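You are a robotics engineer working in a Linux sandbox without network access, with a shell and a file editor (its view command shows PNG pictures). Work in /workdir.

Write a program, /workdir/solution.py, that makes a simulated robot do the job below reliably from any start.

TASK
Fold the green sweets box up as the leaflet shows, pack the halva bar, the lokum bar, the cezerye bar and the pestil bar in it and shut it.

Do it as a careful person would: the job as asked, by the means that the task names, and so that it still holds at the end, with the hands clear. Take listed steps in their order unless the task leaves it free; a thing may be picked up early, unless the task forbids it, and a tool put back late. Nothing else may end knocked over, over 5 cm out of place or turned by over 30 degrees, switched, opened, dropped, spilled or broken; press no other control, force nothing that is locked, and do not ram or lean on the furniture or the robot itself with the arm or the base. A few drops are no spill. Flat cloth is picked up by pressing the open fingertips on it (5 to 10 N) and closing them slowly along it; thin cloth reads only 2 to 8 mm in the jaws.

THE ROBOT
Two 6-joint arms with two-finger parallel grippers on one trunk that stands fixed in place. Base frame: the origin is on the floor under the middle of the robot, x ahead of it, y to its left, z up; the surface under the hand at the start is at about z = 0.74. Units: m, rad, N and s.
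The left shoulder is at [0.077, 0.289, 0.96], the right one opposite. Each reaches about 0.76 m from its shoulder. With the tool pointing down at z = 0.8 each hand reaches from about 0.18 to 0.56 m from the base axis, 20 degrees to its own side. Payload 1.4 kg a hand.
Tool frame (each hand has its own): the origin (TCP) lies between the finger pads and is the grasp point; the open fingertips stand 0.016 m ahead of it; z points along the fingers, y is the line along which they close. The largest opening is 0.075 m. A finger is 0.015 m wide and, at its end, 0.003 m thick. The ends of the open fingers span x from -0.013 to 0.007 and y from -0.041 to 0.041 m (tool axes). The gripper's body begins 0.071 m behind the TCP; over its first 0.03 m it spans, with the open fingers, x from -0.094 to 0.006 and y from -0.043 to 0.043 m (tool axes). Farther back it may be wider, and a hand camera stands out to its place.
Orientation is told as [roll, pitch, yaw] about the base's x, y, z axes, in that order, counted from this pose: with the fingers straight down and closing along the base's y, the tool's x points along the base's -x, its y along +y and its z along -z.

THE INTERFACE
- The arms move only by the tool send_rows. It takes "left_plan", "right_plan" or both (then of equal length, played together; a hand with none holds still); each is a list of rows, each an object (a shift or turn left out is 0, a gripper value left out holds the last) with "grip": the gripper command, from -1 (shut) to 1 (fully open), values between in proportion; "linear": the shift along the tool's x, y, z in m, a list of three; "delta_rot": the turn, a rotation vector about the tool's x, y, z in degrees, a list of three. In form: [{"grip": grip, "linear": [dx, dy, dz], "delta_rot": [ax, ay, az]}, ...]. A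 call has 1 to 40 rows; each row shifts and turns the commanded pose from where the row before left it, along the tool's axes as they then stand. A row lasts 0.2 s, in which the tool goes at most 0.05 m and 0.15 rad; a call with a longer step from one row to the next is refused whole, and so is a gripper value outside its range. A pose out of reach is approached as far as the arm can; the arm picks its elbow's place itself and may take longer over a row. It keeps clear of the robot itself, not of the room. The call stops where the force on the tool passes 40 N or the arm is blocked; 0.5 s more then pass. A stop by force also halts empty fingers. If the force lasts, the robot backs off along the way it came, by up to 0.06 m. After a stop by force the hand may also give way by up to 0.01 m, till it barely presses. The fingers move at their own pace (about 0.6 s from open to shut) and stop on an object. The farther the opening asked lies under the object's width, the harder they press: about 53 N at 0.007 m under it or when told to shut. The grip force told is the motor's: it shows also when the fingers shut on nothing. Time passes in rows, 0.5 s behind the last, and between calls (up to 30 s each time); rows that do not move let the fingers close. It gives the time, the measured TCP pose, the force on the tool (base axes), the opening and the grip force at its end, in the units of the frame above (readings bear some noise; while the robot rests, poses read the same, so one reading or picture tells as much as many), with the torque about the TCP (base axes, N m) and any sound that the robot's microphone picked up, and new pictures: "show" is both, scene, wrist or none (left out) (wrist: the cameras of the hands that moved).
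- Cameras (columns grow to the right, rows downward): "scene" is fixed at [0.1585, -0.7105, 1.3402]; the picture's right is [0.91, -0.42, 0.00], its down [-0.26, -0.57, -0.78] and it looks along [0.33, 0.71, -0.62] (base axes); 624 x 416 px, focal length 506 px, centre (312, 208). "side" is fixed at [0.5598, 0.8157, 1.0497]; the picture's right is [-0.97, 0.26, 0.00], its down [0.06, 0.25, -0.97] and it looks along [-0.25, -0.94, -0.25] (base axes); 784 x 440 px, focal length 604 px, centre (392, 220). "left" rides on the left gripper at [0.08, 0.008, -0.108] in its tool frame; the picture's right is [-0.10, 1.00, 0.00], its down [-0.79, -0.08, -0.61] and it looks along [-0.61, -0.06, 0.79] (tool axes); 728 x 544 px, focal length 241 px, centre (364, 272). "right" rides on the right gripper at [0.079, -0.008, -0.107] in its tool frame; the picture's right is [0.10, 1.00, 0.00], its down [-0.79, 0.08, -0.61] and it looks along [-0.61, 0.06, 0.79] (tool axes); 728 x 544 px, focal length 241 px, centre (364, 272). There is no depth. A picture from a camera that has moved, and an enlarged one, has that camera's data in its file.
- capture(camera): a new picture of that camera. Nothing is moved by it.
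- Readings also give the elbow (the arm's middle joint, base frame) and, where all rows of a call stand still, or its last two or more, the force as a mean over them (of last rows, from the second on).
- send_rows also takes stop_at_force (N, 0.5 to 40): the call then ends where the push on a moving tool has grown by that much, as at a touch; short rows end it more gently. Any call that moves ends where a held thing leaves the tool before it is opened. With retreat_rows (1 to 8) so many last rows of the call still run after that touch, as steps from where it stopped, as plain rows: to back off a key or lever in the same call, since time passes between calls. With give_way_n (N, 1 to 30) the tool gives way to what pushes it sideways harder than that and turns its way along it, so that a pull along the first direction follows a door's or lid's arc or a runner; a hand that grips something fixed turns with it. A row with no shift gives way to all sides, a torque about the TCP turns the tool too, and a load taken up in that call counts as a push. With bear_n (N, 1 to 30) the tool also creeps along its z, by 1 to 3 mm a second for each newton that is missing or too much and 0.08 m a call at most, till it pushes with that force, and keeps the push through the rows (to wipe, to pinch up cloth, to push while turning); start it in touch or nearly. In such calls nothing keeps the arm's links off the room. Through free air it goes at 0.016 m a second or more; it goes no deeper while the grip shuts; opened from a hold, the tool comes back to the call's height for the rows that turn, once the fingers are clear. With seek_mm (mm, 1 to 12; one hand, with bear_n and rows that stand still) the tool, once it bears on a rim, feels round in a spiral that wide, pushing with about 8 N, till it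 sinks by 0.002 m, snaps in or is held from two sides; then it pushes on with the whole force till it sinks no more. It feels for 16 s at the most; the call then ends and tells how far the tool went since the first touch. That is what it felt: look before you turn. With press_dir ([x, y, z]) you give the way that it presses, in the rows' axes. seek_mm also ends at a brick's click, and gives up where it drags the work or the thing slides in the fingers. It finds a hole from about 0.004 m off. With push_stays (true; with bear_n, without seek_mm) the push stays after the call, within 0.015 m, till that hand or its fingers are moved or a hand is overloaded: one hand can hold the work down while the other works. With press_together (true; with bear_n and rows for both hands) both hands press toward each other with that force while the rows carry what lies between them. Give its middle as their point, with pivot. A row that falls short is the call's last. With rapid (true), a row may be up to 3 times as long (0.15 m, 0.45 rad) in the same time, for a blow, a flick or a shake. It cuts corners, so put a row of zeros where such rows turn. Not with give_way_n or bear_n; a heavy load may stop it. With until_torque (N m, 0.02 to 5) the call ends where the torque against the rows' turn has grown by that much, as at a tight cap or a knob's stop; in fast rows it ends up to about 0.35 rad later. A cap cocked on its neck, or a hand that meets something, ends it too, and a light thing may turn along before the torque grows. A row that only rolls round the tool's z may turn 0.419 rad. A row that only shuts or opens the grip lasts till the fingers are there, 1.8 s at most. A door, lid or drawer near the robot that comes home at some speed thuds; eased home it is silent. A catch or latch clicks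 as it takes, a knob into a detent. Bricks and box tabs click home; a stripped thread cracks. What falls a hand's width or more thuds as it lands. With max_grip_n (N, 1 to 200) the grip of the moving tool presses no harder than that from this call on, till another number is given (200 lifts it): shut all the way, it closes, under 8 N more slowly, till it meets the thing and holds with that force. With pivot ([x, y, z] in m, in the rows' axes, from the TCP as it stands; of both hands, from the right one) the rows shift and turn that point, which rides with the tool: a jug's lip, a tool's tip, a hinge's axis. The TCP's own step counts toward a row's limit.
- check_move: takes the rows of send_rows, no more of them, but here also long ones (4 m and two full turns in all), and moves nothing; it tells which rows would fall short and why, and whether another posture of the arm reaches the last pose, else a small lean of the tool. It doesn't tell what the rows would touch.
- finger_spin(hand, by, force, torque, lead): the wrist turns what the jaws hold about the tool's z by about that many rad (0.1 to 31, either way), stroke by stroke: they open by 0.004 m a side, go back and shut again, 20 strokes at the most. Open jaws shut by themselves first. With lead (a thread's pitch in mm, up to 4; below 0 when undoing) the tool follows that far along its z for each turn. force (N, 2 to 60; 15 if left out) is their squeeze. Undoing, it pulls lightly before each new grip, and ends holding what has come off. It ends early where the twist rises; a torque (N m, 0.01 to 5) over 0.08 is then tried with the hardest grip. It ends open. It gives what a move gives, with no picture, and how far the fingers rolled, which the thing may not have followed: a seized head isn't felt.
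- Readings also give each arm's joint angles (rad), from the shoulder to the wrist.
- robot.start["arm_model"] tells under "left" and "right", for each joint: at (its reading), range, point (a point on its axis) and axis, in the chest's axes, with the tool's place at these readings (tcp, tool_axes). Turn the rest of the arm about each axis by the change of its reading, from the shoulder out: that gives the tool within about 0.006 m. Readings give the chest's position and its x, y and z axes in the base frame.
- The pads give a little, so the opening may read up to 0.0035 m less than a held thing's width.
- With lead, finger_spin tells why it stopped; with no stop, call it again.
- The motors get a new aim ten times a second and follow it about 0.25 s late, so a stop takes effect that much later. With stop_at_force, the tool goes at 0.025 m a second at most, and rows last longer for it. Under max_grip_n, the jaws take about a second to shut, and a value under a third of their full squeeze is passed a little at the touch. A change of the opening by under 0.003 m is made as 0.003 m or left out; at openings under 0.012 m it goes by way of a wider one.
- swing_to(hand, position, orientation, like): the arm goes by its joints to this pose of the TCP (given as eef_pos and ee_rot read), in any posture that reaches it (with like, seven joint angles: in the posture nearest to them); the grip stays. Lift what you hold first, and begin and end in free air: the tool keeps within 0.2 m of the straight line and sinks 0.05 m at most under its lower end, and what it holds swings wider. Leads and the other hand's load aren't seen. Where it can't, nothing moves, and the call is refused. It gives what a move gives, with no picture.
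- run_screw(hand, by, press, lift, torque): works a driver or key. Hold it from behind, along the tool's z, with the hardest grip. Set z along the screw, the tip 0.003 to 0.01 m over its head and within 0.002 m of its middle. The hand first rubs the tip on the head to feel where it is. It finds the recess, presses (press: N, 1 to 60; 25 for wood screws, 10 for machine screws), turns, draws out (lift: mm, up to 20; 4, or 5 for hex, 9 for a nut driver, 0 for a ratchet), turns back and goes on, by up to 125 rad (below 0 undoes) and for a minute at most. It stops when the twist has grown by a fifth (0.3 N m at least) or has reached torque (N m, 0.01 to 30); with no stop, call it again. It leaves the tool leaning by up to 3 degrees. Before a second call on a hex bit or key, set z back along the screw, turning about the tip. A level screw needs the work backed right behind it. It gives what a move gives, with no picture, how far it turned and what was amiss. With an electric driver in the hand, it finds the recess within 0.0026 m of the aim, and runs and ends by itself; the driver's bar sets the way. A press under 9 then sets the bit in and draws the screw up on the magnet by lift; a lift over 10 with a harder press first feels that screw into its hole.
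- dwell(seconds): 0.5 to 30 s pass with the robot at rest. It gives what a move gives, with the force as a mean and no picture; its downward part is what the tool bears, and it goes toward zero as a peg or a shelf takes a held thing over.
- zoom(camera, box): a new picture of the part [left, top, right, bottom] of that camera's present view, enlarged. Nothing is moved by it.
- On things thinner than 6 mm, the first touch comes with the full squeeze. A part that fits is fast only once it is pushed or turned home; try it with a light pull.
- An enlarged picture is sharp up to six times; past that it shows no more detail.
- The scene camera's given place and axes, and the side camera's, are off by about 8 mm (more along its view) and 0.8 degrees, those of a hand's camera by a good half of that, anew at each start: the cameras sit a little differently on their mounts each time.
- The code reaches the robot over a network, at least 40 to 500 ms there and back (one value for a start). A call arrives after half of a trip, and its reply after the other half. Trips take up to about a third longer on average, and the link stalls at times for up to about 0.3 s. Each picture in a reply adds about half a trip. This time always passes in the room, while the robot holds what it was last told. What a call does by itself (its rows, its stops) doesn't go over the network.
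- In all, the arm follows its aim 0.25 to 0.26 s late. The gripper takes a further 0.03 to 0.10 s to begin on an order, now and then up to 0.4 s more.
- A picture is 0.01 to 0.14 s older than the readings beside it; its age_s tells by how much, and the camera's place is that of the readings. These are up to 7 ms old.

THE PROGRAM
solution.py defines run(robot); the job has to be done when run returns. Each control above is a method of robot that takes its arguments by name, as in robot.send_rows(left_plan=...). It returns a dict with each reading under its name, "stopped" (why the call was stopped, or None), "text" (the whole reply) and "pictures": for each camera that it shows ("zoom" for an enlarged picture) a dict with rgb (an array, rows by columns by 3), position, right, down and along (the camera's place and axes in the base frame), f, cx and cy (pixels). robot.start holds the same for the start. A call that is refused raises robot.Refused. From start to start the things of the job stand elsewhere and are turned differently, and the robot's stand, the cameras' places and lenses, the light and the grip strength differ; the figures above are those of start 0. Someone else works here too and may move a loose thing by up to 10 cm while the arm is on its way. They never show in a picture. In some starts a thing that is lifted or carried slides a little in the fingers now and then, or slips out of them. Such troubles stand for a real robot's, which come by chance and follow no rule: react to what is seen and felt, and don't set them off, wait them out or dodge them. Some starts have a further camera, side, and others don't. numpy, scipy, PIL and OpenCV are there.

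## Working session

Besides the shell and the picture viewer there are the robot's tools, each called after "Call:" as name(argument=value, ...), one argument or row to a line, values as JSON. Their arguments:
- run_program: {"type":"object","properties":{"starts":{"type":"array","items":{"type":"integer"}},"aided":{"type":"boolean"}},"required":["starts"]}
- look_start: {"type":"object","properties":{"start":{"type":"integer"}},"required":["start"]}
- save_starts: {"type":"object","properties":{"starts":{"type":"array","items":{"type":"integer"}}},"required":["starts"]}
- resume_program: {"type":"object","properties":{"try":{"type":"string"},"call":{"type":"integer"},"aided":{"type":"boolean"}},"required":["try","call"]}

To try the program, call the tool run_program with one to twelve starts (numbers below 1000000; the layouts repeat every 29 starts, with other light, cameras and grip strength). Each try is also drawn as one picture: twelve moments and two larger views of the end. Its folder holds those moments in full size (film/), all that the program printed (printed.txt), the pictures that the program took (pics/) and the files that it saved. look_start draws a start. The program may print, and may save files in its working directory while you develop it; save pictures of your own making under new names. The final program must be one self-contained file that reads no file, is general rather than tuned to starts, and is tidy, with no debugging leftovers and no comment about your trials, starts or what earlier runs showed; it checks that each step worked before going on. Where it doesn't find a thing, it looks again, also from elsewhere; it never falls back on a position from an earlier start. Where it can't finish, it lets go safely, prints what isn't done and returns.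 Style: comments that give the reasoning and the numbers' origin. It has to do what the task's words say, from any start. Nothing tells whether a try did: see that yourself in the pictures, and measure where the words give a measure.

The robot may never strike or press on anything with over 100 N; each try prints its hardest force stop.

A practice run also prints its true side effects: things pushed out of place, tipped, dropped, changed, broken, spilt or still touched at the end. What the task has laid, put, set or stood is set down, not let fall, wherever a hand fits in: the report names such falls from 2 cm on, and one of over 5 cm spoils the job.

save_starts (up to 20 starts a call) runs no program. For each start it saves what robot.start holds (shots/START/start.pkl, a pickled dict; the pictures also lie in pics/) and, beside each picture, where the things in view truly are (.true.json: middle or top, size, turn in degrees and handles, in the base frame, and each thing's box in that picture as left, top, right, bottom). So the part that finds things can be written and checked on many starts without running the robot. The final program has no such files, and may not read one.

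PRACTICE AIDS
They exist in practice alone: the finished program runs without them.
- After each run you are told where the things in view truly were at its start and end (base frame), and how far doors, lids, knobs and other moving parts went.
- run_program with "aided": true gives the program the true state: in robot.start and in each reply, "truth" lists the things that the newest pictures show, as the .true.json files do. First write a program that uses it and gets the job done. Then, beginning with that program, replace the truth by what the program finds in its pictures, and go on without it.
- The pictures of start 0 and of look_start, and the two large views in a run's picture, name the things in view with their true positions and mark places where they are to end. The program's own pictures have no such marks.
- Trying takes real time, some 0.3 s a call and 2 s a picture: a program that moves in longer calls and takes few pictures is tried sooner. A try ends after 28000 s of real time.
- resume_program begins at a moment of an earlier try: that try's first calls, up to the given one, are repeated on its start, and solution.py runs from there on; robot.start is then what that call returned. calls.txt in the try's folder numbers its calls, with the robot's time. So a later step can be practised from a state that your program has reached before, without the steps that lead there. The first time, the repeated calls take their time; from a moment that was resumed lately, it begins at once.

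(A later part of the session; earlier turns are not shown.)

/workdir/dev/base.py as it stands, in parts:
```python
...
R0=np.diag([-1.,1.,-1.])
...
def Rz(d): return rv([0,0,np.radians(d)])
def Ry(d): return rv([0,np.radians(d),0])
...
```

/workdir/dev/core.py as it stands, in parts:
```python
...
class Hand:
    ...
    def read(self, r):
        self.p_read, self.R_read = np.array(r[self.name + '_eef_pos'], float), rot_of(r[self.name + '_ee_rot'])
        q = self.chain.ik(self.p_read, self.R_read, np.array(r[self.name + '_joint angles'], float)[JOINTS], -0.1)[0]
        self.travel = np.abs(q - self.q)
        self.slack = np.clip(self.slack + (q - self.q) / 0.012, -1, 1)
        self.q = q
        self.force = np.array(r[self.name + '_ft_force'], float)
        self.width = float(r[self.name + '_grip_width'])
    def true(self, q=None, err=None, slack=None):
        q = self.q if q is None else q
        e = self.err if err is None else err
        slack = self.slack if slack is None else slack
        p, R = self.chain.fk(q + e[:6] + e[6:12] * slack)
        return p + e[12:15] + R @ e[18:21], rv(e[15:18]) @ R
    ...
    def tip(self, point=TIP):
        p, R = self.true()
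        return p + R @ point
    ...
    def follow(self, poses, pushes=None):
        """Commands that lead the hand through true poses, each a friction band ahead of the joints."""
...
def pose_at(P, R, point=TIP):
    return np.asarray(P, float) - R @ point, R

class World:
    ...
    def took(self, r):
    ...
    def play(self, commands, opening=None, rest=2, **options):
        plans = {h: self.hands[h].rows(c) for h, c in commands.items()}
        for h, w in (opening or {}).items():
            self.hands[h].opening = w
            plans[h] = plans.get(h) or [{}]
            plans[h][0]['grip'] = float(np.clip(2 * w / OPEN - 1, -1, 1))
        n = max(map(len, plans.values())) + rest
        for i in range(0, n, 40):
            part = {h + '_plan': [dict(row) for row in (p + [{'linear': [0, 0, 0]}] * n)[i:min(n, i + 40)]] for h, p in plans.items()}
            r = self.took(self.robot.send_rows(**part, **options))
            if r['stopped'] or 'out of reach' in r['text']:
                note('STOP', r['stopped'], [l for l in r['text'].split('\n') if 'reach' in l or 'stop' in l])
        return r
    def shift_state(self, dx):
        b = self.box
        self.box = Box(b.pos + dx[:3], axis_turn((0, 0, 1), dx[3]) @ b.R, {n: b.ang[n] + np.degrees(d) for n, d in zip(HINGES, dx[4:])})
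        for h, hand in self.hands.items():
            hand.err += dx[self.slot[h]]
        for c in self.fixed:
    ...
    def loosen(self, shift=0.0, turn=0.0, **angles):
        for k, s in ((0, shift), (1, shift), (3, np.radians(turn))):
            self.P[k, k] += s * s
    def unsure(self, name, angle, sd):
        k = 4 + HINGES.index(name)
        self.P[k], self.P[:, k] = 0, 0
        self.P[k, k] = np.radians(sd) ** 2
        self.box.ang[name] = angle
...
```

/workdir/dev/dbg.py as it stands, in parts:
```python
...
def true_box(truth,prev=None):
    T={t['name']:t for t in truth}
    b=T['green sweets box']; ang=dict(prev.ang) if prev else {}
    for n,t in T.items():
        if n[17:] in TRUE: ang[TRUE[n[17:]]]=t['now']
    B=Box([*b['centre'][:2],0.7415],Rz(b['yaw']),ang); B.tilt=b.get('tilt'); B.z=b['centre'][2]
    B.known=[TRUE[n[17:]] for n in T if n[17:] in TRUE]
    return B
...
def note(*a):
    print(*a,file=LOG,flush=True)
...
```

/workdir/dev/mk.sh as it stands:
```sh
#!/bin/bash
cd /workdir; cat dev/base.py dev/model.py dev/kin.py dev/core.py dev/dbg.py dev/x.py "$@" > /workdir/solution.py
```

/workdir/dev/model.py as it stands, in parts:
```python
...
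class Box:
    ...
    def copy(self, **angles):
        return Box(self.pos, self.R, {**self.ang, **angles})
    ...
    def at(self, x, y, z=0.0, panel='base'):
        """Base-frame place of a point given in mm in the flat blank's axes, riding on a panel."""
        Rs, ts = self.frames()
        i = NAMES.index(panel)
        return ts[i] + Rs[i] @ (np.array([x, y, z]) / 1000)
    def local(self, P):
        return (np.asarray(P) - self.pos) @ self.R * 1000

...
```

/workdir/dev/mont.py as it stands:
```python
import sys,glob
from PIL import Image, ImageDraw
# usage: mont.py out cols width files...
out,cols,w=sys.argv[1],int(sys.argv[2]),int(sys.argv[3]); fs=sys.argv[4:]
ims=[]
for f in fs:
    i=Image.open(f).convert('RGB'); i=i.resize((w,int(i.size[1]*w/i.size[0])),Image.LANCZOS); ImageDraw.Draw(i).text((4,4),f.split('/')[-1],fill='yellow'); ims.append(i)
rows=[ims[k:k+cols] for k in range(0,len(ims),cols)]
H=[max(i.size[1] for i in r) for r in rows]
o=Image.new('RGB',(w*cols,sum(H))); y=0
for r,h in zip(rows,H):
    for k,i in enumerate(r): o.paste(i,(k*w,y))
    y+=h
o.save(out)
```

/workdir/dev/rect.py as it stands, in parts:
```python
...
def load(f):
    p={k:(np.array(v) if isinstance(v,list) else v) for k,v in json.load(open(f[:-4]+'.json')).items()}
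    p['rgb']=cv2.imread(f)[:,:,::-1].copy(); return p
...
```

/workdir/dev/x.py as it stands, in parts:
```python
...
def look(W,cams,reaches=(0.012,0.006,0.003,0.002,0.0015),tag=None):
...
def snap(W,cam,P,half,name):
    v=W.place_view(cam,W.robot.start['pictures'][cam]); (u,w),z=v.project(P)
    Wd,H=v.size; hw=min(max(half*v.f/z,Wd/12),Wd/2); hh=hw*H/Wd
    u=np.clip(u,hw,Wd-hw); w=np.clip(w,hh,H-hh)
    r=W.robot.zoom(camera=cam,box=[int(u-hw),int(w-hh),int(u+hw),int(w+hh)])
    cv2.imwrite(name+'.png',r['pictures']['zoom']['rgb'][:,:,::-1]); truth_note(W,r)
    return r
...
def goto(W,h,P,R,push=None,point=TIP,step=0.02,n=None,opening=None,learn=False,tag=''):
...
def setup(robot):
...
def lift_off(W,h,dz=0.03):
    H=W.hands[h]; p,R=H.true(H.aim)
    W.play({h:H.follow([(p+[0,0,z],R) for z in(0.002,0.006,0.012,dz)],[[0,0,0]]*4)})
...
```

Call:
run_program(
  starts=[0],
  aided=true,
)

```text
start 0: the program ran to its end; ended at 27 s after 24 calls; force stops 0; side effects: none; picture: runs/013_start0/film.png
truly, at the start (base frame, m): green sweets box middle [0.334, -0.073, 0.741], turned 21.0 degrees; halva bar middle [0.301, 0.329, 0.749], turned 162.0 degrees; green sweets box inside top [0.333, -0.072, 0.743], turned 21.0 degrees; lokum bar middle [0.517, 0.267, 0.749], turned -113.0 degrees; cezerye bar middle [0.25, -0.306, 0.749], turned 104.0 degrees; pestil bar middle [0.412, -0.285, 0.749], turned 25.0 degrees; green sweets box lid middle [0.272, 0.089, 0.741], turned to -0.0 degrees (shut 90.0, open 0.0); green sweets box wall top middle [0.374, -0.181, 0.741], turned to -0.0 degrees (shut 90.0, open 0.0); green sweets box inner wall middle [0.383, -0.205, 0.741], turned to 0.0 degrees (shut 90.0, open 0.0); green sweets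 box right lid wing middle [0.373, 0.13, 0.741], turned to 0.0 degrees (shut 90.0, open 0.0); green sweets box front wall middle [0.365, -0.157, 0.741], turned to -0.0 degrees (shut 90.0, open 0.0); green sweets box left front ear middle [0.255, -0.201, 0.741], turned to -0.0 degrees (shut 90.0, open 0.0); green sweets box lid flap middle [0.244, 0.163, 0.741], turned to 0.0 degrees (shut 90.0, open 0.0); green sweets box back wall middle [0.302, 0.01, 0.741], turned to -0.0 degrees (shut 90.0, open 0.0); green sweets box right back ear middle [0.413, 0.052, 0.741], turned to 0.0 degrees (shut 90.0, open 0.0); green sweets box left side middle [0.222, -0.116, 0.741], turned to 0.0 degrees (shut 90.0, open 0.0)
truly, at the end (base frame, m): green sweets box middle [0.333, -0.074, 0.742], turned 21.0 degrees; halva bar middle [0.301, 0.329, 0.749], turned 162.0 degrees; green sweets box inside top [0.332, -0.073, 0.743], turned 21.0 degrees; lokum bar middle [0.517, 0.267, 0.749], turned -113.0 degrees; cezerye bar middle [0.25, -0.306, 0.749], turned 104.0 degrees; pestil bar middle [0.412, -0.285, 0.749], turned 25.0 degrees; green sweets box right side middle [0.444, -0.032, 0.742], turned to 0.1 degrees (shut 90.0, open 0.0); green sweets box right front ear middle [0.477, -0.118, 0.742], turned to 0.0 degrees (shut 90.0, open 0.0); green sweets box right back ear middle [0.413, 0.051, 0.742], turned to 0.0 degrees (shut 90.0, open 0.0); green sweets box front wall middle [0.364, -0.158, 0.742], turned to 0.0 degrees (shut 90.0, open 0.0); green sweets box lid flap middle [0.244, 0.162, 0.741], turned to -0.0 degrees (shut 90.0, open 0.0); green sweets box back wall middle [0.301, 0.009, 0.742], turned to -0.0 degrees (shut 90.0, open 0.0); green sweets box wall top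 middle [0.374, -0.182, 0.742], turned to -0.0 degrees (shut 90.0, open 0.0); green sweets box lid middle [0.272, 0.088, 0.741], turned to 0.0 degrees (shut 90.0, open 0.0); green sweets box inner wall middle [0.383, -0.206, 0.742], turned to -0.0 degrees (shut 90.0, open 0.0); green sweets box right lid wing middle [0.373, 0.129, 0.742], turned to 0.0 degrees (shut 90.0, open 0.0)
truly, parts that move: green sweets box lid turns from 90 (shut) to 0 (open) degrees: -0 at the start, -0 to -0 on the way, 0 at the end; green sweets box wall top turns from 90 (shut) to 0 (open) degrees: -0 at the start, -0 to -0 on the way, -0 at the end; green sweets box inner wall turns from 90 (shut) to 0 (open) degrees: 0 at the start, 0 to 0 on the way, -0 at the end; green sweets box right lid wing turns from 90 (shut) to 0 (open) degrees: 0 at the start, 0 to 0 on the way, 0 at the end; green sweets box front wall turns from 90 (shut) to 0 (open) degrees: -0 at the start, -0 to -0 on the way, 0 at the end; green sweets box left front ear turns from 90 (shut) to 0 (open) degrees: -0 at the start, -0 to -0 on the way, -0 at the end; green sweets box lid flap turns from 90 (shut) to 0 (open) degrees: 0 at the start, 0 to 0 on the way, -0 at the end; green sweets box back wall turns from 90 (shut) to 0 (open) degrees: -0 at the start, -0 to -0 on the way, -0 at the end
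```

```bash
cd /workdir; R=$(ls -d runs/* | tail -1); grep -v '^ right' $R/log.txt | cut -c1-200 | tail -n +6; python3 dev/mont.py /tmp/m.png 4 330 $R/s?.png
```

```text
look ['right', 'scene'] (438, 577) [340.5, -70.5, 741.0] 21.3 {}
   truth [334.0, -73.0] 21.0 z 0.741 tilt 0 {}
look ['right'] (127, 202) [340.6, -70.5, 741.0] 21.3 {}
   truth [334.0, -73.0] 21.0 z 0.741 tilt 0 {}
down right t 10.0 tip [104.3, -13.7, 15.5] off aim [-3.2, -5.1, -0.4] dq [-3.0, -4.0, 8.0, 13.0, 9.0, 0.0] F [-6.2, -5.5, 17.6] w 0.0747
   truth [334.0, -74.0] 21.0 z 0.742 tilt 0 {}
grip 0.067 6.9
   truth [334.0, -73.0] 21.0 z 0.741 tilt 0 {}
   truth [334.0, -73.0] 21.0 z 0.741 tilt 0 {}
th12 right t 18.1 tip [107.7, -13.9, 5.2] off aim [1.5, -3.9, 0.4] dq [-9.0, 2.0, -6.0, 11.0, 0.0, -1.0] F [7.1, 1.3, 11.0] w 0.0666
grip 0.0666 66.32191261515412 5.0
   truth [334.0, -73.0] 21.0 z 0.741 tilt 0 {'side+': 11}
th30 right t 19.6 tip [100.7, -14.3, 9.7] off aim [-2.5, -5.7, -1.6] dq [-7.0, -3.0, 6.0, 14.0, 3.0, 3.0] F [2.5, 0.4, 11.3] w 0.0514
grip 0.0514 64.0135165374719 0.0
   truth [335.0, -73.0] 21.0 z 0.741 tilt 0 {}
th50 right t 21.0 tip [89.9, -14.5, 9.2] off aim [-7.8, -7.9, -8.1] dq [-5.0, 4.0, 6.0, 35.0, 4.0, 3.0] F [4.2, 1.2, 7.2] w 0.0274
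grip 0.0274 59.86557831957546 0.0
   truth [336.0, -73.0] 21.0 z 0.741 tilt 0 {}
th70 right t 22.7 tip [77.0, -15.2, -0.0] off aim [-13.1, -10.7, -20.7] dq [0.0, 26.0, 13.0, 33.0, 12.0, -0.0] F [1.4, -1.9, 12.0] w 0.0
grip 0.0 54.2354393010016 41.0
   truth [337.0, -73.0] 21.0 z 0.741 tilt 0 {}
   truth [337.0, -73.0] 21.0 z 0.741 tilt 0 {}
   truth [333.0, -74.0] 21.0 z 0.742 tilt 0 {}
```

View /tmp/m.png

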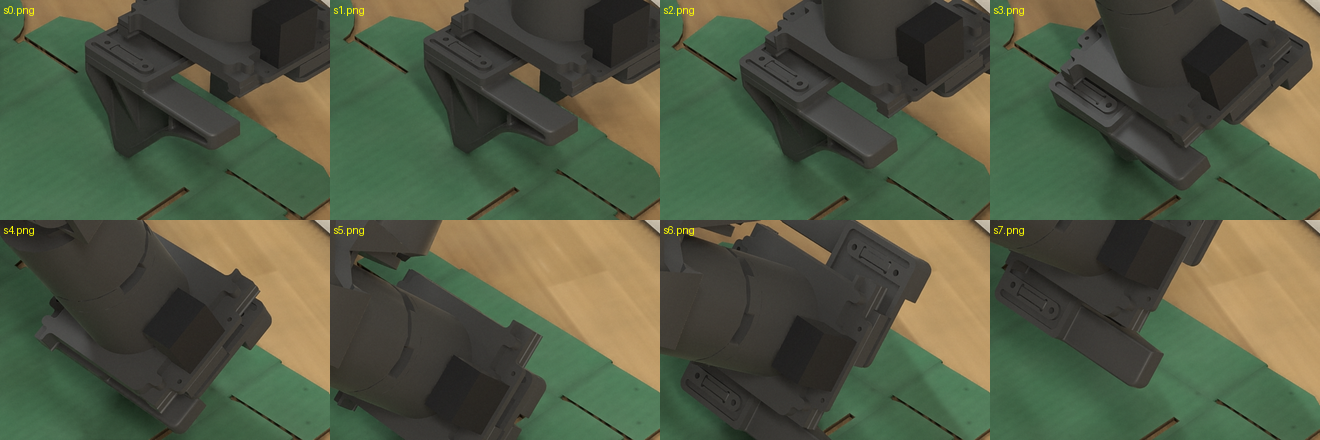

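```bash
cd /workdir; cat > dev/e9.py <<'EOF'
def run(robot):
    W=setup(robot); B=lambda: W.box
    goto(W,'left',B().at(0,230,150),B().R@R0,learn=True)
    h='right'; H=W.hands[h]; y=-10; ez=np.array([0,0,1.])
    def pose(xa,w,phi):
        R=B().R@Ry(-phi)@Rz(-90)@R0
        s=np.sign(R[:,1]@B().R[:,0])
        return pose_at(B().at(xa,y,1.5),R,np.array([0,-s*w/2000,0.016]))
    def to(p,R,**kw): goto(W,h,p,R,point=np.zeros(3),**kw)
    def ang():
        r=robot.zoom(camera=h,box=[340,170,520,305]); T=true_box(r['truth'])
        return T.ang['side+'] if 'side+' in T.known else -1, r['pictures']['zoom']['rgb'][:,:,::-1], T.tilt
    for trial,(sq,press,phi0) in enumerate(((9,18,-2.3),(14,25,-5))):
        p,R=pose(71,75,phi0)
        to(p+0.04*ez,R,push=[0,0,0],opening=0.075,learn=True); W.loosen(0.003,1); look(W,[h,'scene'])
        p,R=pose(71,75,phi0); to(p+0.01*ez,R,learn=True); look(W,[h])
        p,R=pose(71,75,phi0); to(p,R,push=[0,0,-press],step=0.004,tag='down')
        r=W.play({},{h:0},rest=5,max_grip_n=sq); note('grip',H.width,r[h+'_grip_force'])
        xa=141.5-H.width*1000
        for k,th in enumerate((0,6,12,17,22,28,35,45,55,65)):
            d=np.array([96.5+45*np.cos(np.radians(th))-xa,45*np.sin(np.radians(th))-3])
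            r=W.play({h:H.follow([pose(xa,np.hypot(*d),np.degrees(np.arctan2(d[1],d[0])))])},rest=1)
            a,im,tilt=ang(); note('T',trial,th,'is',a,tilt,'w',H.width,round(np.hypot(*d),1),r[h+'_grip_force'],H.force,r['stopped'])
            cv2.imwrite(f's{trial}_{k}.png',im)
            if th>10 and a<3: break
        W.play({},{h:0.075},rest=4); lift_off(W,h,0.05); a=ang()[0]; note('rests',a)
        if a>10: break
EOF
dev/mk.sh dev/e9.py
```

```text
(no output)
```

Call:
run_program(
  starts=[0],
  aided=true,
)

```text
start 0: the program ran to its end; ended at 63 s after 63 calls; force stops 1, the hardest at 40 N; side effects: none; picture: runs/014_start0/film.png
truly, at the start (base frame, m): green sweets box middle [0.334, -0.073, 0.741], turned 21.0 degrees; halva bar middle [0.301, 0.329, 0.749], turned 162.0 degrees; green sweets box inside top [0.333, -0.072, 0.743], turned 21.0 degrees; lokum bar middle [0.517, 0.267, 0.749], turned -113.0 degrees; cezerye bar middle [0.25, -0.306, 0.749], turned 104.0 degrees; pestil bar middle [0.412, -0.285, 0.749], turned 25.0 degrees; green sweets box lid middle [0.272, 0.089, 0.741], turned to -0.0 degrees (shut 90.0, open 0.0); green sweets box wall top middle [0.374, -0.181, 0.741], turned to -0.0 degrees (shut 90.0, open 0.0); green sweets box inner wall middle [0.383, -0.205, 0.741], turned to 0.0 degrees (shut 90.0, open 0.0); green sweets box right lid wing middle [0.373, 0.13, 0.741], turned to 0.0 degrees (shut 90.0, open 0.0); green sweets box front wall middle [0.365, -0.157, 0.741], turned to -0.0 degrees (shut 90.0, open 0.0); green sweets box left front ear middle [0.255, -0.201, 0.741], turned to -0.0 degrees (shut 90.0, open 0.0); green sweets box lid flap middle [0.244, 0.163, 0.741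], turned to 0.0 degrees (shut 90.0, open 0.0); green sweets box back wall middle [0.302, 0.01, 0.741], turned to -0.0 degrees (shut 90.0, open 0.0); green sweets box right back ear middle [0.413, 0.052, 0.741], turned to 0.0 degrees (shut 90.0, open 0.0); green sweets box left side middle [0.222, -0.116, 0.741], turned to 0.0 degrees (shut 90.0, open 0.0)
truly, at the end (base frame, m): green sweets box middle [0.336, -0.056, 0.742], turned 17.0 degrees; halva bar middle [0.301, 0.329, 0.749], turned 162.0 degrees; green sweets box inside top [0.335, -0.054, 0.743], turned 17.0 degrees; lokum bar middle [0.517, 0.267, 0.749], turned -113.0 degrees; cezerye bar middle [0.25, -0.306, 0.749], turned 104.0 degrees; pestil bar middle [0.412, -0.285, 0.749], turned 25.0 degrees; green sweets box lid flap middle [0.262, 0.186, 0.741], turned to 0.0 degrees (shut 90.0, open 0.0); green sweets box lid middle [0.285, 0.11, 0.742], turned to -0.0 degrees (shut 90.0, open 0.0); green sweets box right side middle [0.45, -0.021, 0.745], turned to 8.8 degrees (shut 90.0, open 0.0); green sweets box left lid wing middle [0.18, 0.08, 0.742], turned to 0.0 degrees (shut 90.0, open 0.0); green sweets box right front ear middle [0.476, -0.109, 0.745], turned to -0.0 degrees (shut 90.0, open 0.0); green sweets box right back ear middle [0.423, 0.064, 0.745], turned to 0.0 degrees (shut 90.0, open 0.0); green sweets box back wall middle [0.31, 0.029, 0.742], turned to -0.0 degrees (shut 90.0, open 0.0); green sweets box right lid wing middle [0.388, 0.144, 0.742], turned to 0.1 degrees (shut 90.0, open 0.0); green sweets box front wall middle [0.362, -0.141, 0.742], turned to 0.0 degrees (shut 90.0, open 0.0); green sweets box left back ear middle [0.196, -0.006, 0.742], turned to 0.0 degrees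 (shut 90.0, open 0.0)
truly, parts that move: green sweets box lid turns from 90 (shut) to 0 (open) degrees: -0 at the start, -0 to -0 on the way, -0 at the end; green sweets box wall top turns from 90 (shut) to 0 (open) degrees: -0 at the start, -0 to -0 on the way, -0 at the end; green sweets box inner wall turns from 90 (shut) to 0 (open) degrees: 0 at the start, 0 to 0 on the way, -0 at the end; green sweets box right lid wing turns from 90 (shut) to 0 (open) degrees: 0 at the start, 0 to 0.1 on the way, 0.1 at the end; green sweets box front wall turns from 90 (shut) to 0 (open) degrees: -0 at the start, -0 to 0.1 on the way, 0 at the end; green sweets box left front ear turns from 90 (shut) to 0 (open) degrees: -0 at the start, -0 to -0 on the way, -0 at the end; green sweets box lid flap turns from 90 (shut) to 0 (open) degrees: 0 at the start, 0 to 0 on the way, 0 at the end; green sweets box back wall turns from 90 (shut) to 0 (open) degrees: -0 at the start, -0 to -0 on the way, -0 at the end
```

```bash
cd /workdir; R=$(ls -d runs/* | tail -1); grep -E '^(T|grip|rests|down|STOP|out)' $R/log.txt | cut -c1-200 ; python3 dev/mont.py /tmp/m.png 5 260 $R/s?_?.png
```

```text
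down right t 10.0 tip [103.2, -13.6, 14.9] off aim [-4.3, -5.5, -1.1] dq [-3.0, -6.0, 15.0, 10.0, 9.0, 1.0] F [-5.0, -4.9, 23.8] w 0.0744
grip 0.0662 6.4
T 0 0 is 0.1 0 w 0.0581 66.3 11.6 [-0.6 -2.4 20.6] None
T 0 6 is 6.3 0 w 0.0577 66.0 9.5 [ 6.3  1.  16.2] None
T 0 12 is 11.3 0 w 0.0573 65.5 8.5 [ 6.1  0.8 15.1] None
T 0 17 is 15.9 0 w 0.0573 65.0 7.1 [ 6.1  0.6 15.7] None
T 0 22 is 3.5 0 w 0.0429 64.4 0.1 [ 2.6  0.4 15.9] None
T 0 28 is 3.5 0 w 0.0259 63.6 0.0 [ 4.8  0.8 13.8] None
T 0 35 is 3.5 0 w 0.0 62.4 0.0 [ 2.2 -0.8 14.2] None
T 0 45 is 3.5 0 w 0.0 60.3 0.0 [ 3.5  1.3 11. ] None
T 0 55 is 3.5 0 w 0.0 57.9 0.1 [5.6 2.5 8. ] None
T 0 65 is 3.5 0 w 0.0 55.2 0.1 [ 1.5 -1.3 18.1] None
rests 3.5
down right t 40.0 tip [102.8, -11.9, 9.3] off aim [-5.9, -4.3, -5.0] dq [0.0, 5.0, 13.0, 6.0, 7.0, -3.0] F [-5.6, -3.0, 28.5] w 0.0744
grip 0.0518 14.6
T 1 0 is 3.5 0 w 0.0518 51.9 13.8 [ 2.6  3.  19.9] None
T 1 6 is 9.6 0 w 0.0514 51.6 12.2 [ 4.8  2.5 19.4] None
T 1 12 is 13.5 0 w 0.0514 51.2 12.0 [ 6.   1.3 19.8] None
T 1 17 is 18.5 0 w 0.0511 50.9 10.2 [ 4.8  1.5 20.1] None
T 1 22 is 23.7 0 w 0.0496 50.5 9.0 [ 4.1  0.7 19.8] None
STOP stopped in row 2 (right hand): the force on the tool passed its limit at 40 N (the readings are from after the stop); the commanded pose is now the measured one ['stops so far: 1, the hardest at 
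T 1 28 is 8.8 0 w 0.0448 49.9 0.2 [ 1.  -0.6  2.6] stopped in row 2 (right hand): the force on the tool passed its limit at 40 N (the readings are from after the stop); the commanded pose is now the m
T 1 35 is 8.8 0 w 0.0448 49.3 0.2 [3.2 0.  5.4] None
T 1 45 is 8.8 0 w 0.0444 48.2 0.0 [-1.5 -4.4 14.9] None
T 1 55 is 8.8 0 w 0.044 47.0 0.1 [-3.6 -5.1 18.8] None
T 1 65 is 8.8 0 w 0.0437 45.8 0.1 [-5.7 -5.5 19.2] None
rests 8.8
```

View /tmp/m.png

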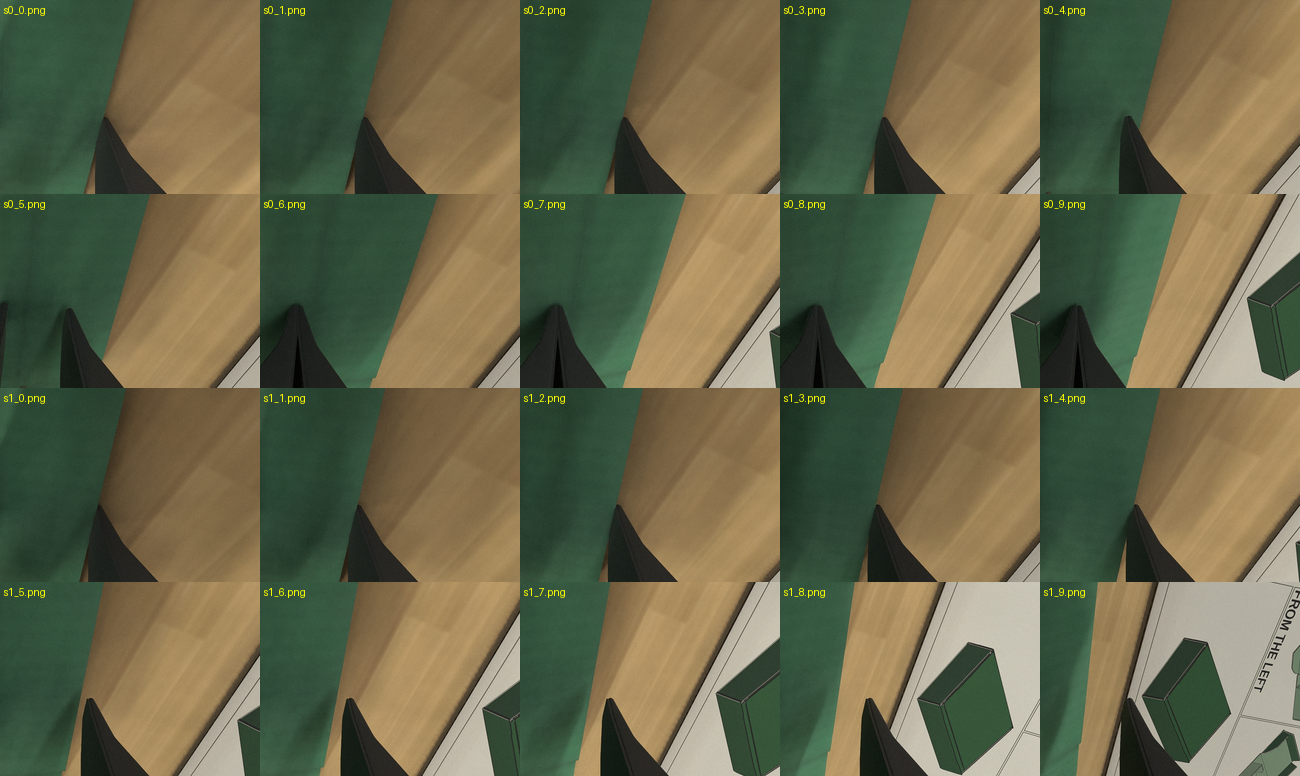

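```bash
cd /workdir; R=$(ls -d runs/* | tail -1); sed -n 8,14p $R/calls.txt | cut -c1-400; cat $R/printed.txt | head -5; python3 - <<'EOF'
import pickle
st=pickle.load(open('shots/0/start.pkl','rb')); print(st.keys()); print(st['text'][:1500])
EOF
```

```text
8 8.2 s capture
9 10.0 s send_rows
10 16.5 s send_rows
11 18.0 s send_rows
12 18.0 s zoom
13 19.0 s send_rows
14 19.1 s zoom
dict_keys(['stopped', 'text', 't', 'left_eef_pos', 'left_ee_rot', 'left_ft_force', 'left_ft_torque', 'left_grip_width', 'left_grip_force', 'left_joint angles', 'left_elbow', 'right_eef_pos', 'right_ee_rot', 'right_ft_force', 'right_ft_torque', 'right_grip_width', 'right_grip_force', 'right_joint angles', 'right_elbow', 'chest position', 'chest axes', 'pictures', 'arm_model'])
t: 0.0
left_eef_pos: [0.3193, 0.1073, 0.9491]
left_ee_rot: [0.009, -0.01, -0.012]
left_ft_force: [-0.5, 0.2, -0.2]
left_ft_torque: [0.03, 0.01, 0.02]
left_grip_width: 0.0751
left_grip_force: 0.1
left_joint angles: [0.572, 0.335, 0.0, 1.553, 1.248, 1.585, 0.562]
left_elbow: [0.15, 0.2421, 1.2091]
right_eef_pos: [0.3344, -0.2088, 0.9492]
right_ee_rot: [0.012, 0.002, 0.003]
right_ft_force: [0.1, 0.4, -0.6]
right_ft_torque: [-0.02, -0.03, 0.01]
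right_grip_width: 0.0751
right_grip_force: 0.0
right_joint angles: [0.274, 0.23, 0.0, 1.691, 1.22, 1.559, 0.269]
right_elbow: [0.137, -0.278, 1.217]
chest position: [-0.0, 0.0, 0.9601]
chest axes: [[1.0, -0.0002, 0.0], [0.0002, 1.0, 0.0], [0.0, 0.0, 1.0]]
```

```bash
cd /workdir; python3 - <<'EOF'
import re
s=open('dev/core.py').read()
s=s.replace("""        self.width = float(r[self.name + '_grip_width'])
""","""        self.torque = np.array(r[self.name + '_ft_torque'], float)
        self.width = float(r[self.name + '_grip_width'])
""")
s=s.replace("""                note('STOP', r['stopped'], [l for l in r['text'].split('\\n') if 'reach' in l or 'stop' in l])
""","""                note('STOP', r['stopped'], [l for l in r['text'].split('\\n') if 'reach' in l])
                for h in plans:
                    hand = self.hands[h]
                    hand.cmd, hand.aim, hand.push = hand.q.copy(), hand.q.copy(), np.zeros(3)
                break
""")
open('dev/core.py','w').write(s)
EOF
cat > dev/e9.py <<'EOF'
def run(robot):
    W=setup(robot); B=lambda: W.box
    goto(W,'left',B().at(0,230,150),B().R@R0,learn=True)
    h='right'; H=W.hands[h]; y=-10; ez=np.array([0,0,1.])
    def pose(xa,w,phi):
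        R=B().R@Ry(-phi)@Rz(-90)@R0
        s=np.sign(R[:,1]@B().R[:,0])
        return pose_at(B().at(xa,y,1.5),R,np.array([0,-s*w/2000,0.016]))
    def to(p,R,**kw): goto(W,h,p,R,point=np.zeros(3),**kw)
    n=[0]
    def ang(tag):
        r=robot.zoom(camera=h,box=[274,150,544,350]); T=true_box(r['truth']); a=T.ang['side+'] if 'side+' in T.known else -1
        A=H.tip([0,-np.sign(H.true()[1][:,1]@B().R[:,0])*H.width/2,0.016])
        M=H.torque+np.cross(H.true()[0]-A,H.force)
        note('T',n[0],tag,'is',a,'tilt',T.tilt,'w',H.width,W.last[h+'_grip_force'],'F',np.round(H.force@B().R,1),'M_A',round(M@B().R[:,1],2),'A',np.round(B().local(A),1))
        cv2.imwrite(f's{n[0]:02d}.png',r['pictures']['zoom']['rgb'][:,:,::-1]); n[0]+=1
        return a
    rest=0
    for trial in range(5):
        p,R=pose(71,75,-3)
        to(p+0.04*ez,R,push=[0,0,0],opening=0.075,learn=True); W.loosen(0.003,1); W.unsure('side+',rest,1); look(W,[h])
        p,R=pose(71,75,-3); to(p+0.01*ez,R,learn=True); look(W,[h])
        p,R=pose(71,75,-3); to(p,R,push=[0,0,-15],step=0.004,tag='down')
        r=W.play({},{h:0},rest=5,max_grip_n=10); ang('shut')
        xa=min(90,96.5+45*np.cos(np.radians(rest))-H.width*1000)
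        for ths in ((3,6,9,12),(15,18,21,24),(27,30,33,36)):
            poses=[]
            for th in np.array(ths)+rest:
                d=np.array([96.5+45*np.cos(np.radians(th))-xa,45*np.sin(np.radians(th))-45*np.sin(np.radians(rest))-3])
                poses.append(pose(xa,np.hypot(*d),np.degrees(np.arctan2(d[1],d[0]))))
            W.play({h:H.follow(poses)},rest=0); a=ang(f'th{th}')
            if W.last[h+'_grip_force']<2: break
        lift_off(W,h,0.015); W.play({},{h:0.075},rest=4); rest=ang('rest')
        if rest>30: break
    p,R=pose(71,75,0); to(p+0.05*ez,R,push=[0,0,0]); W.loosen(0.003,1); W.unsure('side+',rest,1); look(W,[h])
    p,R=pose(80,75,0); to(p,R,push=[0,0,-10],step=0.01)
    for w in(60,45,30,20,10):
        p,R=pose(min(94,80+(75-w)*0.3),w,0); to(p,R,n=2,opening=w/1000); ang(f'w{w}')
    W.play({},{h:0},rest=5,max_grip_n=30); ang('pinched')
    for phi in(0,15,30,45):
        to(*pose(95,3,phi),n=4,opening=0); ang(f'phi{phi}')
        to(*pose(95,3,0),n=4); to(*pose(84,50,0),n=3,opening=0.05); ang('rest')
        to(*pose(95,3,0),n=3,opening=0); W.play({},{h:0},rest=3)
    to(*pose(84,50,0),n=3,opening=0.05); lift_off(W,h,0.06); ang('end'); W.took(robot.dwell(seconds=30)); ang('later')
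EOF
dev/mk.sh dev/e9.py
```

```text
(no output)
```

Call:
run_program(
  starts=[0],
  aided=true,
)

```text
start 0: the program ran to its end; ended at 195 s after 121 calls; force stops 0; side effects: none; picture: runs/015_start0/film.png
truly, at the start (base frame, m): green sweets box middle [0.334, -0.073, 0.741], turned 21.0 degrees; halva bar middle [0.301, 0.329, 0.749], turned 162.0 degrees; green sweets box inside top [0.333, -0.072, 0.743], turned 21.0 degrees; lokum bar middle [0.517, 0.267, 0.749], turned -113.0 degrees; cezerye bar middle [0.25, -0.306, 0.749], turned 104.0 degrees; pestil bar middle [0.412, -0.285, 0.749], turned 25.0 degrees; green sweets box lid middle [0.272, 0.089, 0.741], turned to -0.0 degrees (shut 90.0, open 0.0); green sweets box wall top middle [0.374, -0.181, 0.741], turned to -0.0 degrees (shut 90.0, open 0.0); green sweets box inner wall middle [0.383, -0.205, 0.741], turned to 0.0 degrees (shut 90.0, open 0.0); green sweets box right lid wing middle [0.373, 0.13, 0.741], turned to 0.0 degrees (shut 90.0, open 0.0); green sweets box front wall middle [0.365, -0.157, 0.741], turned to -0.0 degrees (shut 90.0, open 0.0); green sweets box left front ear middle [0.255, -0.201, 0.741], turned to -0.0 degrees (shut 90.0, open 0.0); green sweets box lid flap middle [0.244, 0.163, 0.741], turned to 0.0 degrees (shut 90.0, open 0.0); green sweets box back wall middle [0.302, 0.01, 0.741], turned to -0.0 degrees (shut 90.0, open 0.0); green sweets box right back ear middle [0.413, 0.052, 0.741], turned to 0.0 degrees (shut 90.0, open 0.0); green sweets box left side middle [0.222, -0.116, 0.741], turned to 0.0 degrees (shut 90.0, open 0.0)
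truly, at the end (base frame, m): green sweets box middle [0.314, -0.067, 0.742], turned 13.0 degrees; halva bar middle [0.301, 0.329, 0.749], turned 162.0 degrees; green sweets box inside top [0.314, -0.065, 0.743], turned 13.0 degrees; lokum bar middle [0.517, 0.267, 0.749], turned -113.0 degrees; cezerye bar middle [0.25, -0.306, 0.749], turned 104.0 degrees; pestil bar middle [0.412, -0.285, 0.749], turned 25.0 degrees; green sweets box right side middle [0.43, -0.039, 0.743], turned to 4.9 degrees (shut 90.0, open 0.0); green sweets box right front ear middle [0.451, -0.129, 0.744], turned to 0.3 degrees (shut 90.0, open 0.0); green sweets box right back ear middle [0.409, 0.047, 0.743], turned to 0.1 degrees (shut 90.0, open 0.0); green sweets box lid flap middle [0.256, 0.179, 0.741], turned to 0.0 degrees (shut 90.0, open 0.0); green sweets box lid middle [0.274, 0.102, 0.742], turned to -0.0 degrees (shut 90.0, open 0.0); green sweets box front wall middle [0.335, -0.154, 0.742], turned to 0.2 degrees (shut 90.0, open 0.0); green sweets box back wall middle [0.293, 0.02, 0.742], turned to 0.0 degrees (shut 90.0, open 0.0); green sweets box wall top middle [0.34, -0.179, 0.742], turned to -0.0 degrees (shut 90.0, open 0.0); green sweets box left lid wing middle [0.168, 0.079, 0.742], turned to 0.0 degrees (shut 90.0, open 0.0); green sweets box right lid wing middle [0.379, 0.13, 0.742], turned to 0.7 degrees (shut 90.0, open 0.0)
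truly, parts that move: green sweets box lid turns from 90 (shut) to 0 (open) degrees: -0 at the start, -0 to -0 on the way, -0 at the end; green sweets box wall top turns from 90 (shut) to 0 (open) degrees: -0 at the start, -0 to -0 on the way, -0 at the end; green sweets box inner wall turns from 90 (shut) to 0 (open) degrees: 0 at the start, 0 to 0 on the way, 0 at the end; green sweets box right lid wing turns from 90 (shut) to 0 (open) degrees: 0 at the start, 0 to 0.7 on the way, 0.7 at the end; green sweets box front wall turns from 90 (shut) to 0 (open) degrees: -0 at the start, -0 to 0.2 on the way, 0.2 at the end; green sweets box left front ear turns from 90 (shut) to 0 (open) degrees: -0 at the start, -0 to -0 on the way, -0 at the end; green sweets box lid flap turns from 90 (shut) to 0 (open) degrees: 0 at the start, 0 to 0 on the way, 0 at the end; green sweets box back wall turns from 90 (shut) to 0 (open) degrees: -0 at the start, -0 to 0.1 on the way, 0 at the end
```

```bash
cd /workdir; R=$(ls -d runs/* | tail -1); grep -E '^(T|grip|rests|STOP|out)' $R/log.txt | cut -c1-150
```

```text
T 0 shut is 0.0 tilt 0 w 0.0622 12.2 F [ 0.2 -1.8 19.3] M_A -0.31 A [ 78.3 -13.4   0.2]
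T 1 th12 is 11.5 tilt 0 w 0.0618 10.0 F [ 5.6 -1.9 14.1] M_A 0.26 A [ 79.4 -13.1   1.8]
T 2 th24 is 4.9 tilt 0 w 0.0477 0.1 F [ 3.2 -1.5 13.9] M_A 0.07 A [ 80.9 -14.    1.7]
T 3 rest is 4.9 tilt 0 w 0.0744 0.0 F [ 0.2 -0.3 -0.3] M_A -0.02 A [ 77.2 -11.3  17.6]
T 4 shut is 4.5 tilt 0 w 0.0599 10.3 F [-2.7 -0.4 17.8] M_A -0.28 A [ 79.  -10.3  -0.1]
T 5 th16.9 is 13.1 tilt 0 w 0.0596 8.3 F [ 5.1 -0.  11.6] M_A 0.18 A [79.2 -8.9  1.9]
T 6 th28.9 is 5.7 tilt 0 w 0.0444 0.0 F [ 3.3 -0.2 11.7] M_A 0.11 A [ 81.5 -10.5   1.8]
T 7 rest is 5.7 tilt 0 w 0.0751 0.1 F [ 3.   0.1 -3.3] M_A 0.18 A [76.3 -9.6 16.6]
T 8 shut is 7.5 tilt 0 w 0.0622 11.2 F [-2.5 -0.4 18.6] M_A -0.52 A [ 78.  -10.2  -0.1]
T 9 th17.7 is 19.7 tilt 0 w 0.0614 7.5 F [ 6.4 -0.4 12.1] M_A 0.29 A [78.  -8.6  1.7]
T 10 th29.7 is 7.3 tilt 0 w 0.0437 0.1 F [ 3.7  0.8 12. ] M_A 0.04 A [ 81.5 -10.9   1.8]
T 11 rest is 7.3 tilt 0 w 0.0744 0.0 F [ 0.1 -0.8 -3. ] M_A 0.02 A [73.3 -9.4 14.1]
T 12 shut is 7.2 tilt 0 w 0.0629 9.0 F [-4.1 -0.1 17.9] M_A -0.69 A [77.3 -9.2 -0.1]
T 13 th19.3 is 13.4 tilt 0 w 0.0599 8.7 F [ 2.8 -0.4 12.1] M_A 0.04 A [79.  -8.   1.6]
T 14 th31.3 is 6.9 tilt 0 w 0.0414 0.1 F [ 3.9 -0.4 12.4] M_A -0.12 A [82.  -9.6  1.6]
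T 15 rest is 6.9 tilt 0 w 0.0751 0.1 F [ 1.4 -1.  -3.7] M_A 0.17 A [74.3 -9.3 15.6]
T 16 shut is 6.8 tilt 0 w 0.0611 9.1 F [-0.6  0.7 18.6] M_A -0.42 A [ 79.6 -10.2  -0.2]
T 17 th18.9 is 13.4 tilt 0 w 0.0577 9.1 F [ 6.5 -1.  13.2] M_A 0.18 A [82.3 -9.   1.8]
T 18 th30.9 is 6.4 tilt 0 w 0.0411 0.1 F [ 1.8 -1.3 12.5] M_A -0.26 A [ 83.7 -10.7   1.6]
T 19 rest is 6.4 tilt 0 w 0.0751 0.1 F [ 0.7 -1.1 -3.2] M_A 0.03 A [ 75.6 -10.7  14.9]
T 20 w60 is 8.4 tilt 0 w 0.0607 2.8 F [3.8 0.7 8.1] M_A 0.01 A [ 78.6 -11.9   1.7]
T 21 w45 is 11.2 tilt 0 w 0.0451 2.5 F [2.4 0.3 5.7] M_A -0.03 A [ 88.7 -11.5   2. ]
T 22 w30 is 11.4 tilt 0 w 0.0425 7.5 F [7.  0.8 8.3] M_A 0.24 A [ 90.3 -10.4   2.1]
T 23 w20 is 12.4 tilt 0 w 0.0425 7.0 F [ 8.4 -1.   8. ] M_A 0.22 A [ 90.  -10.1   2.3]
T 24 w10 is 13.4 tilt 0 w 0.0425 6.5 F [ 8.1 -0.3  7.1] M_A 0.24 A [ 89.6 -10.2   2.3]
T 25 pinched is 0.5 tilt 0 w 0.0 8.4 F [ 1.2 -1.6  7.1] M_A 0.03 A [105.1 -11.7   1.9]
T 26 phi0 is 0.5 tilt 0 w 0.0 8.2 F [ 4.1 -1.   6.9] M_A 0.09 A [105.2 -11.8   2. ]
T 27 rest is 0.4 tilt 0 w 0.05 0.0 F [-4.9 -1.  10. ] M_A -0.16 A [ 92.2 -12.6   0.8]
T 28 phi15 is 0.4 tilt 0 w 0.0 38.3 F [ 4.7 -0.8  7.5] M_A 0.1 A [ 98.5 -11.9   2. ]
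T 29 rest is 0.5 tilt 1 w 0.05 0.1 F [-5.5  0.7 10.4] M_A -0.25 A [ 90.7 -12.3   0.9]
T 30 phi30 is 0.6 tilt 1 w 0.0 40.8 F [ 3.3 -0.2  6.4] M_A 0.07 A [ 93.6 -12.3   2. ]
T 31 rest is 0.7 tilt 1 w 0.0496 0.1 F [-5.6  0.1  9.9] M_A -0.22 A [ 91.9 -11.7   0.8]
T 32 phi45 is 0.7 tilt 1 w 0.0 38.6 F [-1.3 -1.3 14. ] M_A 0.05 A [ 94.4 -11.1   0.5]
T 33 rest is 0.8 tilt 1 w 0.0496 0.1 F [-4.5  0.3  8.7] M_A -0.25 A [96.5 -9.5  0.7]
T 34 end is 4.9 tilt 0 w 0.0503 0.0 F [-0.3 -0.1 -2.1] M_A -0.05 A [90.6 -8.9 68.1]
T 35 later is 4.9 tilt 0 w 0.0503 0.0 F [ 1.   0.3 -0.9] M_A -0.02 A [91.7 -8.8 70.3]
```

```bash
cd /workdir; cat > dev/e9.py <<'EOF'
def run(robot):
    W=setup(robot); B=lambda: W.box
    goto(W,'left',np.array([0.25,0.3,0.9]),R0,learn=True)
    h='right'; H=W.hands[h]; y=-10; ez=np.array([0,0,1.])
    def pose(xa,w,phi):
        R=B().R@Ry(-phi)@Rz(-90)@R0
        s=np.sign(R[:,1]@B().R[:,0])
        return pose_at(B().at(xa,y,1.5),R,np.array([0,-s*w/2000,0.016]))
    def to(p,R,**kw): goto(W,h,p,R,point=np.zeros(3),**kw)
    n=[0]
    def ang(tag):
        r=snap(W,'side',B().at(115,y,12),0.045,f's{n[0]:02d}'); T=true_box(r['truth']); a=T.ang['side+'] if 'side+' in T.known else -1
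        p,R=H.true(); s=np.sign(R[:,1]@B().R[:,0])
        A=H.tip([0,-s*H.width/2,0.016]); Bt=H.tip([0,s*H.width/2,0.016])
        M=H.torque+np.cross(p-A,H.force)
        note('T',n[0],tag,'is',a,'edge z',round(45*np.sin(np.radians(a))-1.5,1),'w',H.width,W.last[h+'_grip_force'],'F',np.round(H.force@B().R,1),'M_A',round(M@B().R[:,1],2),'A',np.round(B().local(A),1),'B',np.round(B().local(Bt),1))
        n[0]+=1
        return a
    rest=0
    for trial,steps in enumerate(([[6],[12],[15],[18],[21]],[[12,24,36,48]],[[12,24,36,48]])):
        p,R=pose(71,75,-3)
        to(p+0.04*ez,R,push=[0,0,0],opening=0.075,learn=True); W.loosen(0.003,1); W.unsure('side+',rest,1); look(W,[h])
        p,R=pose(71,75,-3); to(p+0.01*ez,R,learn=True); look(W,[h])
        p,R=pose(71,75,-3); to(p,R,push=[0,0,-18],step=0.004,tag='down')
        r=W.play({},{h:0.056 if trial==2 else 0},rest=5,max_grip_n=200 if trial==2 else 11); ang('shut')
        xa=min(90,96.5+45*np.cos(np.radians(rest))-H.width*1000)
        for ths in steps:
            poses=[]
            for th in np.array(ths)+rest:
                d=np.array([96.5+45*np.cos(np.radians(th))-xa,45*np.sin(np.radians(th))-45*np.sin(np.radians(rest))-3])
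                poses.append(pose(xa,np.hypot(*d),np.degrees(np.arctan2(d[1],d[0]))))
            W.play({h:H.follow(poses)},{h:0.044} if trial==2 else None,rest=0,**({'rapid':True} if trial else {})); a=ang(f'th{th}')
            if W.last[h+'_grip_force']<2: break
        lift_off(W,h,0.015); W.play({},{h:0.075},rest=4); rest=ang('rest')
        if rest>30: break
EOF
dev/mk.sh dev/e9.py
```

```text
(no output)
```

Call:
run_program(
  starts=[0],
  aided=true,
)

```text
start 0: the program ran to its end; ended at 56 s after 43 calls; force stops 1, the hardest at 40 N; side effects: none; picture: runs/016_start0/film.png
truly, at the start (base frame, m): green sweets box middle [0.334, -0.073, 0.741], turned 21.0 degrees; halva bar middle [0.301, 0.329, 0.749], turned 162.0 degrees; green sweets box inside top [0.333, -0.072, 0.743], turned 21.0 degrees; lokum bar middle [0.517, 0.267, 0.749], turned -113.0 degrees; cezerye bar middle [0.25, -0.306, 0.749], turned 104.0 degrees; pestil bar middle [0.412, -0.285, 0.749], turned 25.0 degrees; green sweets box lid middle [0.272, 0.089, 0.741], turned to -0.0 degrees (shut 90.0, open 0.0); green sweets box wall top middle [0.374, -0.181, 0.741], turned to -0.0 degrees (shut 90.0, open 0.0); green sweets box inner wall middle [0.383, -0.205, 0.741], turned to 0.0 degrees (shut 90.0, open 0.0); green sweets box right lid wing middle [0.373, 0.13, 0.741], turned to 0.0 degrees (shut 90.0, open 0.0); green sweets box front wall middle [0.365, -0.157, 0.741], turned to -0.0 degrees (shut 90.0, open 0.0); green sweets box left front ear middle [0.255, -0.201, 0.741], turned to -0.0 degrees (shut 90.0, open 0.0); green sweets box lid flap middle [0.244, 0.163, 0.741], turned to 0.0 degrees (shut 90.0, open 0.0); green sweets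 box back wall middle [0.302, 0.01, 0.741], turned to -0.0 degrees (shut 90.0, open 0.0); green sweets box right back ear middle [0.413, 0.052, 0.741], turned to 0.0 degrees (shut 90.0, open 0.0); green sweets box left side middle [0.222, -0.116, 0.741], turned to 0.0 degrees (shut 90.0, open 0.0)
truly, at the end (base frame, m): green sweets box middle [0.318, -0.078, 0.742], turned 19.0 degrees; halva bar middle [0.301, 0.329, 0.749], turned 162.0 degrees; green sweets box inside top [0.317, -0.077, 0.743], turned 19.0 degrees; lokum bar middle [0.517, 0.267, 0.749], turned -113.0 degrees; cezerye bar middle [0.25, -0.306, 0.749], turned 104.0 degrees; pestil bar middle [0.412, -0.285, 0.749], turned 25.0 degrees; green sweets box right side middle [0.431, -0.04, 0.742], turned to 0.0 degrees (shut 90.0, open 0.0); green sweets box right front ear middle [0.46, -0.127, 0.742], turned to 0.0 degrees (shut 90.0, open 0.0); green sweets box right back ear middle [0.402, 0.044, 0.742], turned to 0.0 degrees (shut 90.0, open 0.0); green sweets box front wall middle [0.346, -0.163, 0.742], turned to 0.0 degrees (shut 90.0, open 0.0); green sweets box back wall middle [0.289, 0.006, 0.742], turned to -0.0 degrees (shut 90.0, open 0.0); green sweets box wall top middle [0.355, -0.187, 0.742], turned to -0.0 degrees (shut 90.0, open 0.0); green sweets box inner wall middle [0.363, -0.211, 0.742], turned to -0.0 degrees (shut 90.0, open 0.0); green sweets box right lid wing middle [0.365, 0.123, 0.742], turned to 0.0 degrees (shut 90.0, open 0.0); green sweets box lid middle [0.263, 0.086, 0.742], turned to 0.0 degrees (shut 90.0, open 0.0); green sweets box lid flap middle [0.237, 0.161, 0.741], turned to 0.0 degrees (shut 90.0, open 0.0)
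truly, parts that move: green sweets box lid turns from 90 (shut) to 0 (open) degrees: -0 at the start, -0 to -0 on the way, 0 at the end; green sweets box wall top turns from 90 (shut) to 0 (open) degrees: -0 at the start, -0 to -0 on the way, -0 at the end; green sweets box inner wall turns from 90 (shut) to 0 (open) degrees: 0 at the start, 0 to 0 on the way, -0 at the end; green sweets box right lid wing turns from 90 (shut) to 0 (open) degrees: 0 at the start, 0 to 0 on the way, 0 at the end; green sweets box front wall turns from 90 (shut) to 0 (open) degrees: -0 at the start, -0 to 0.1 on the way, 0 at the end; green sweets box left front ear turns from 90 (shut) to 0 (open) degrees: -0 at the start, -0 to -0 on the way, -0 at the end; green sweets box lid flap turns from 90 (shut) to 0 (open) degrees: 0 at the start, 0 to 0 on the way, 0 at the end; green sweets box back wall turns from 90 (shut) to 0 (open) degrees: -0 at the start, -0 to -0 on the way, -0 at the end
```

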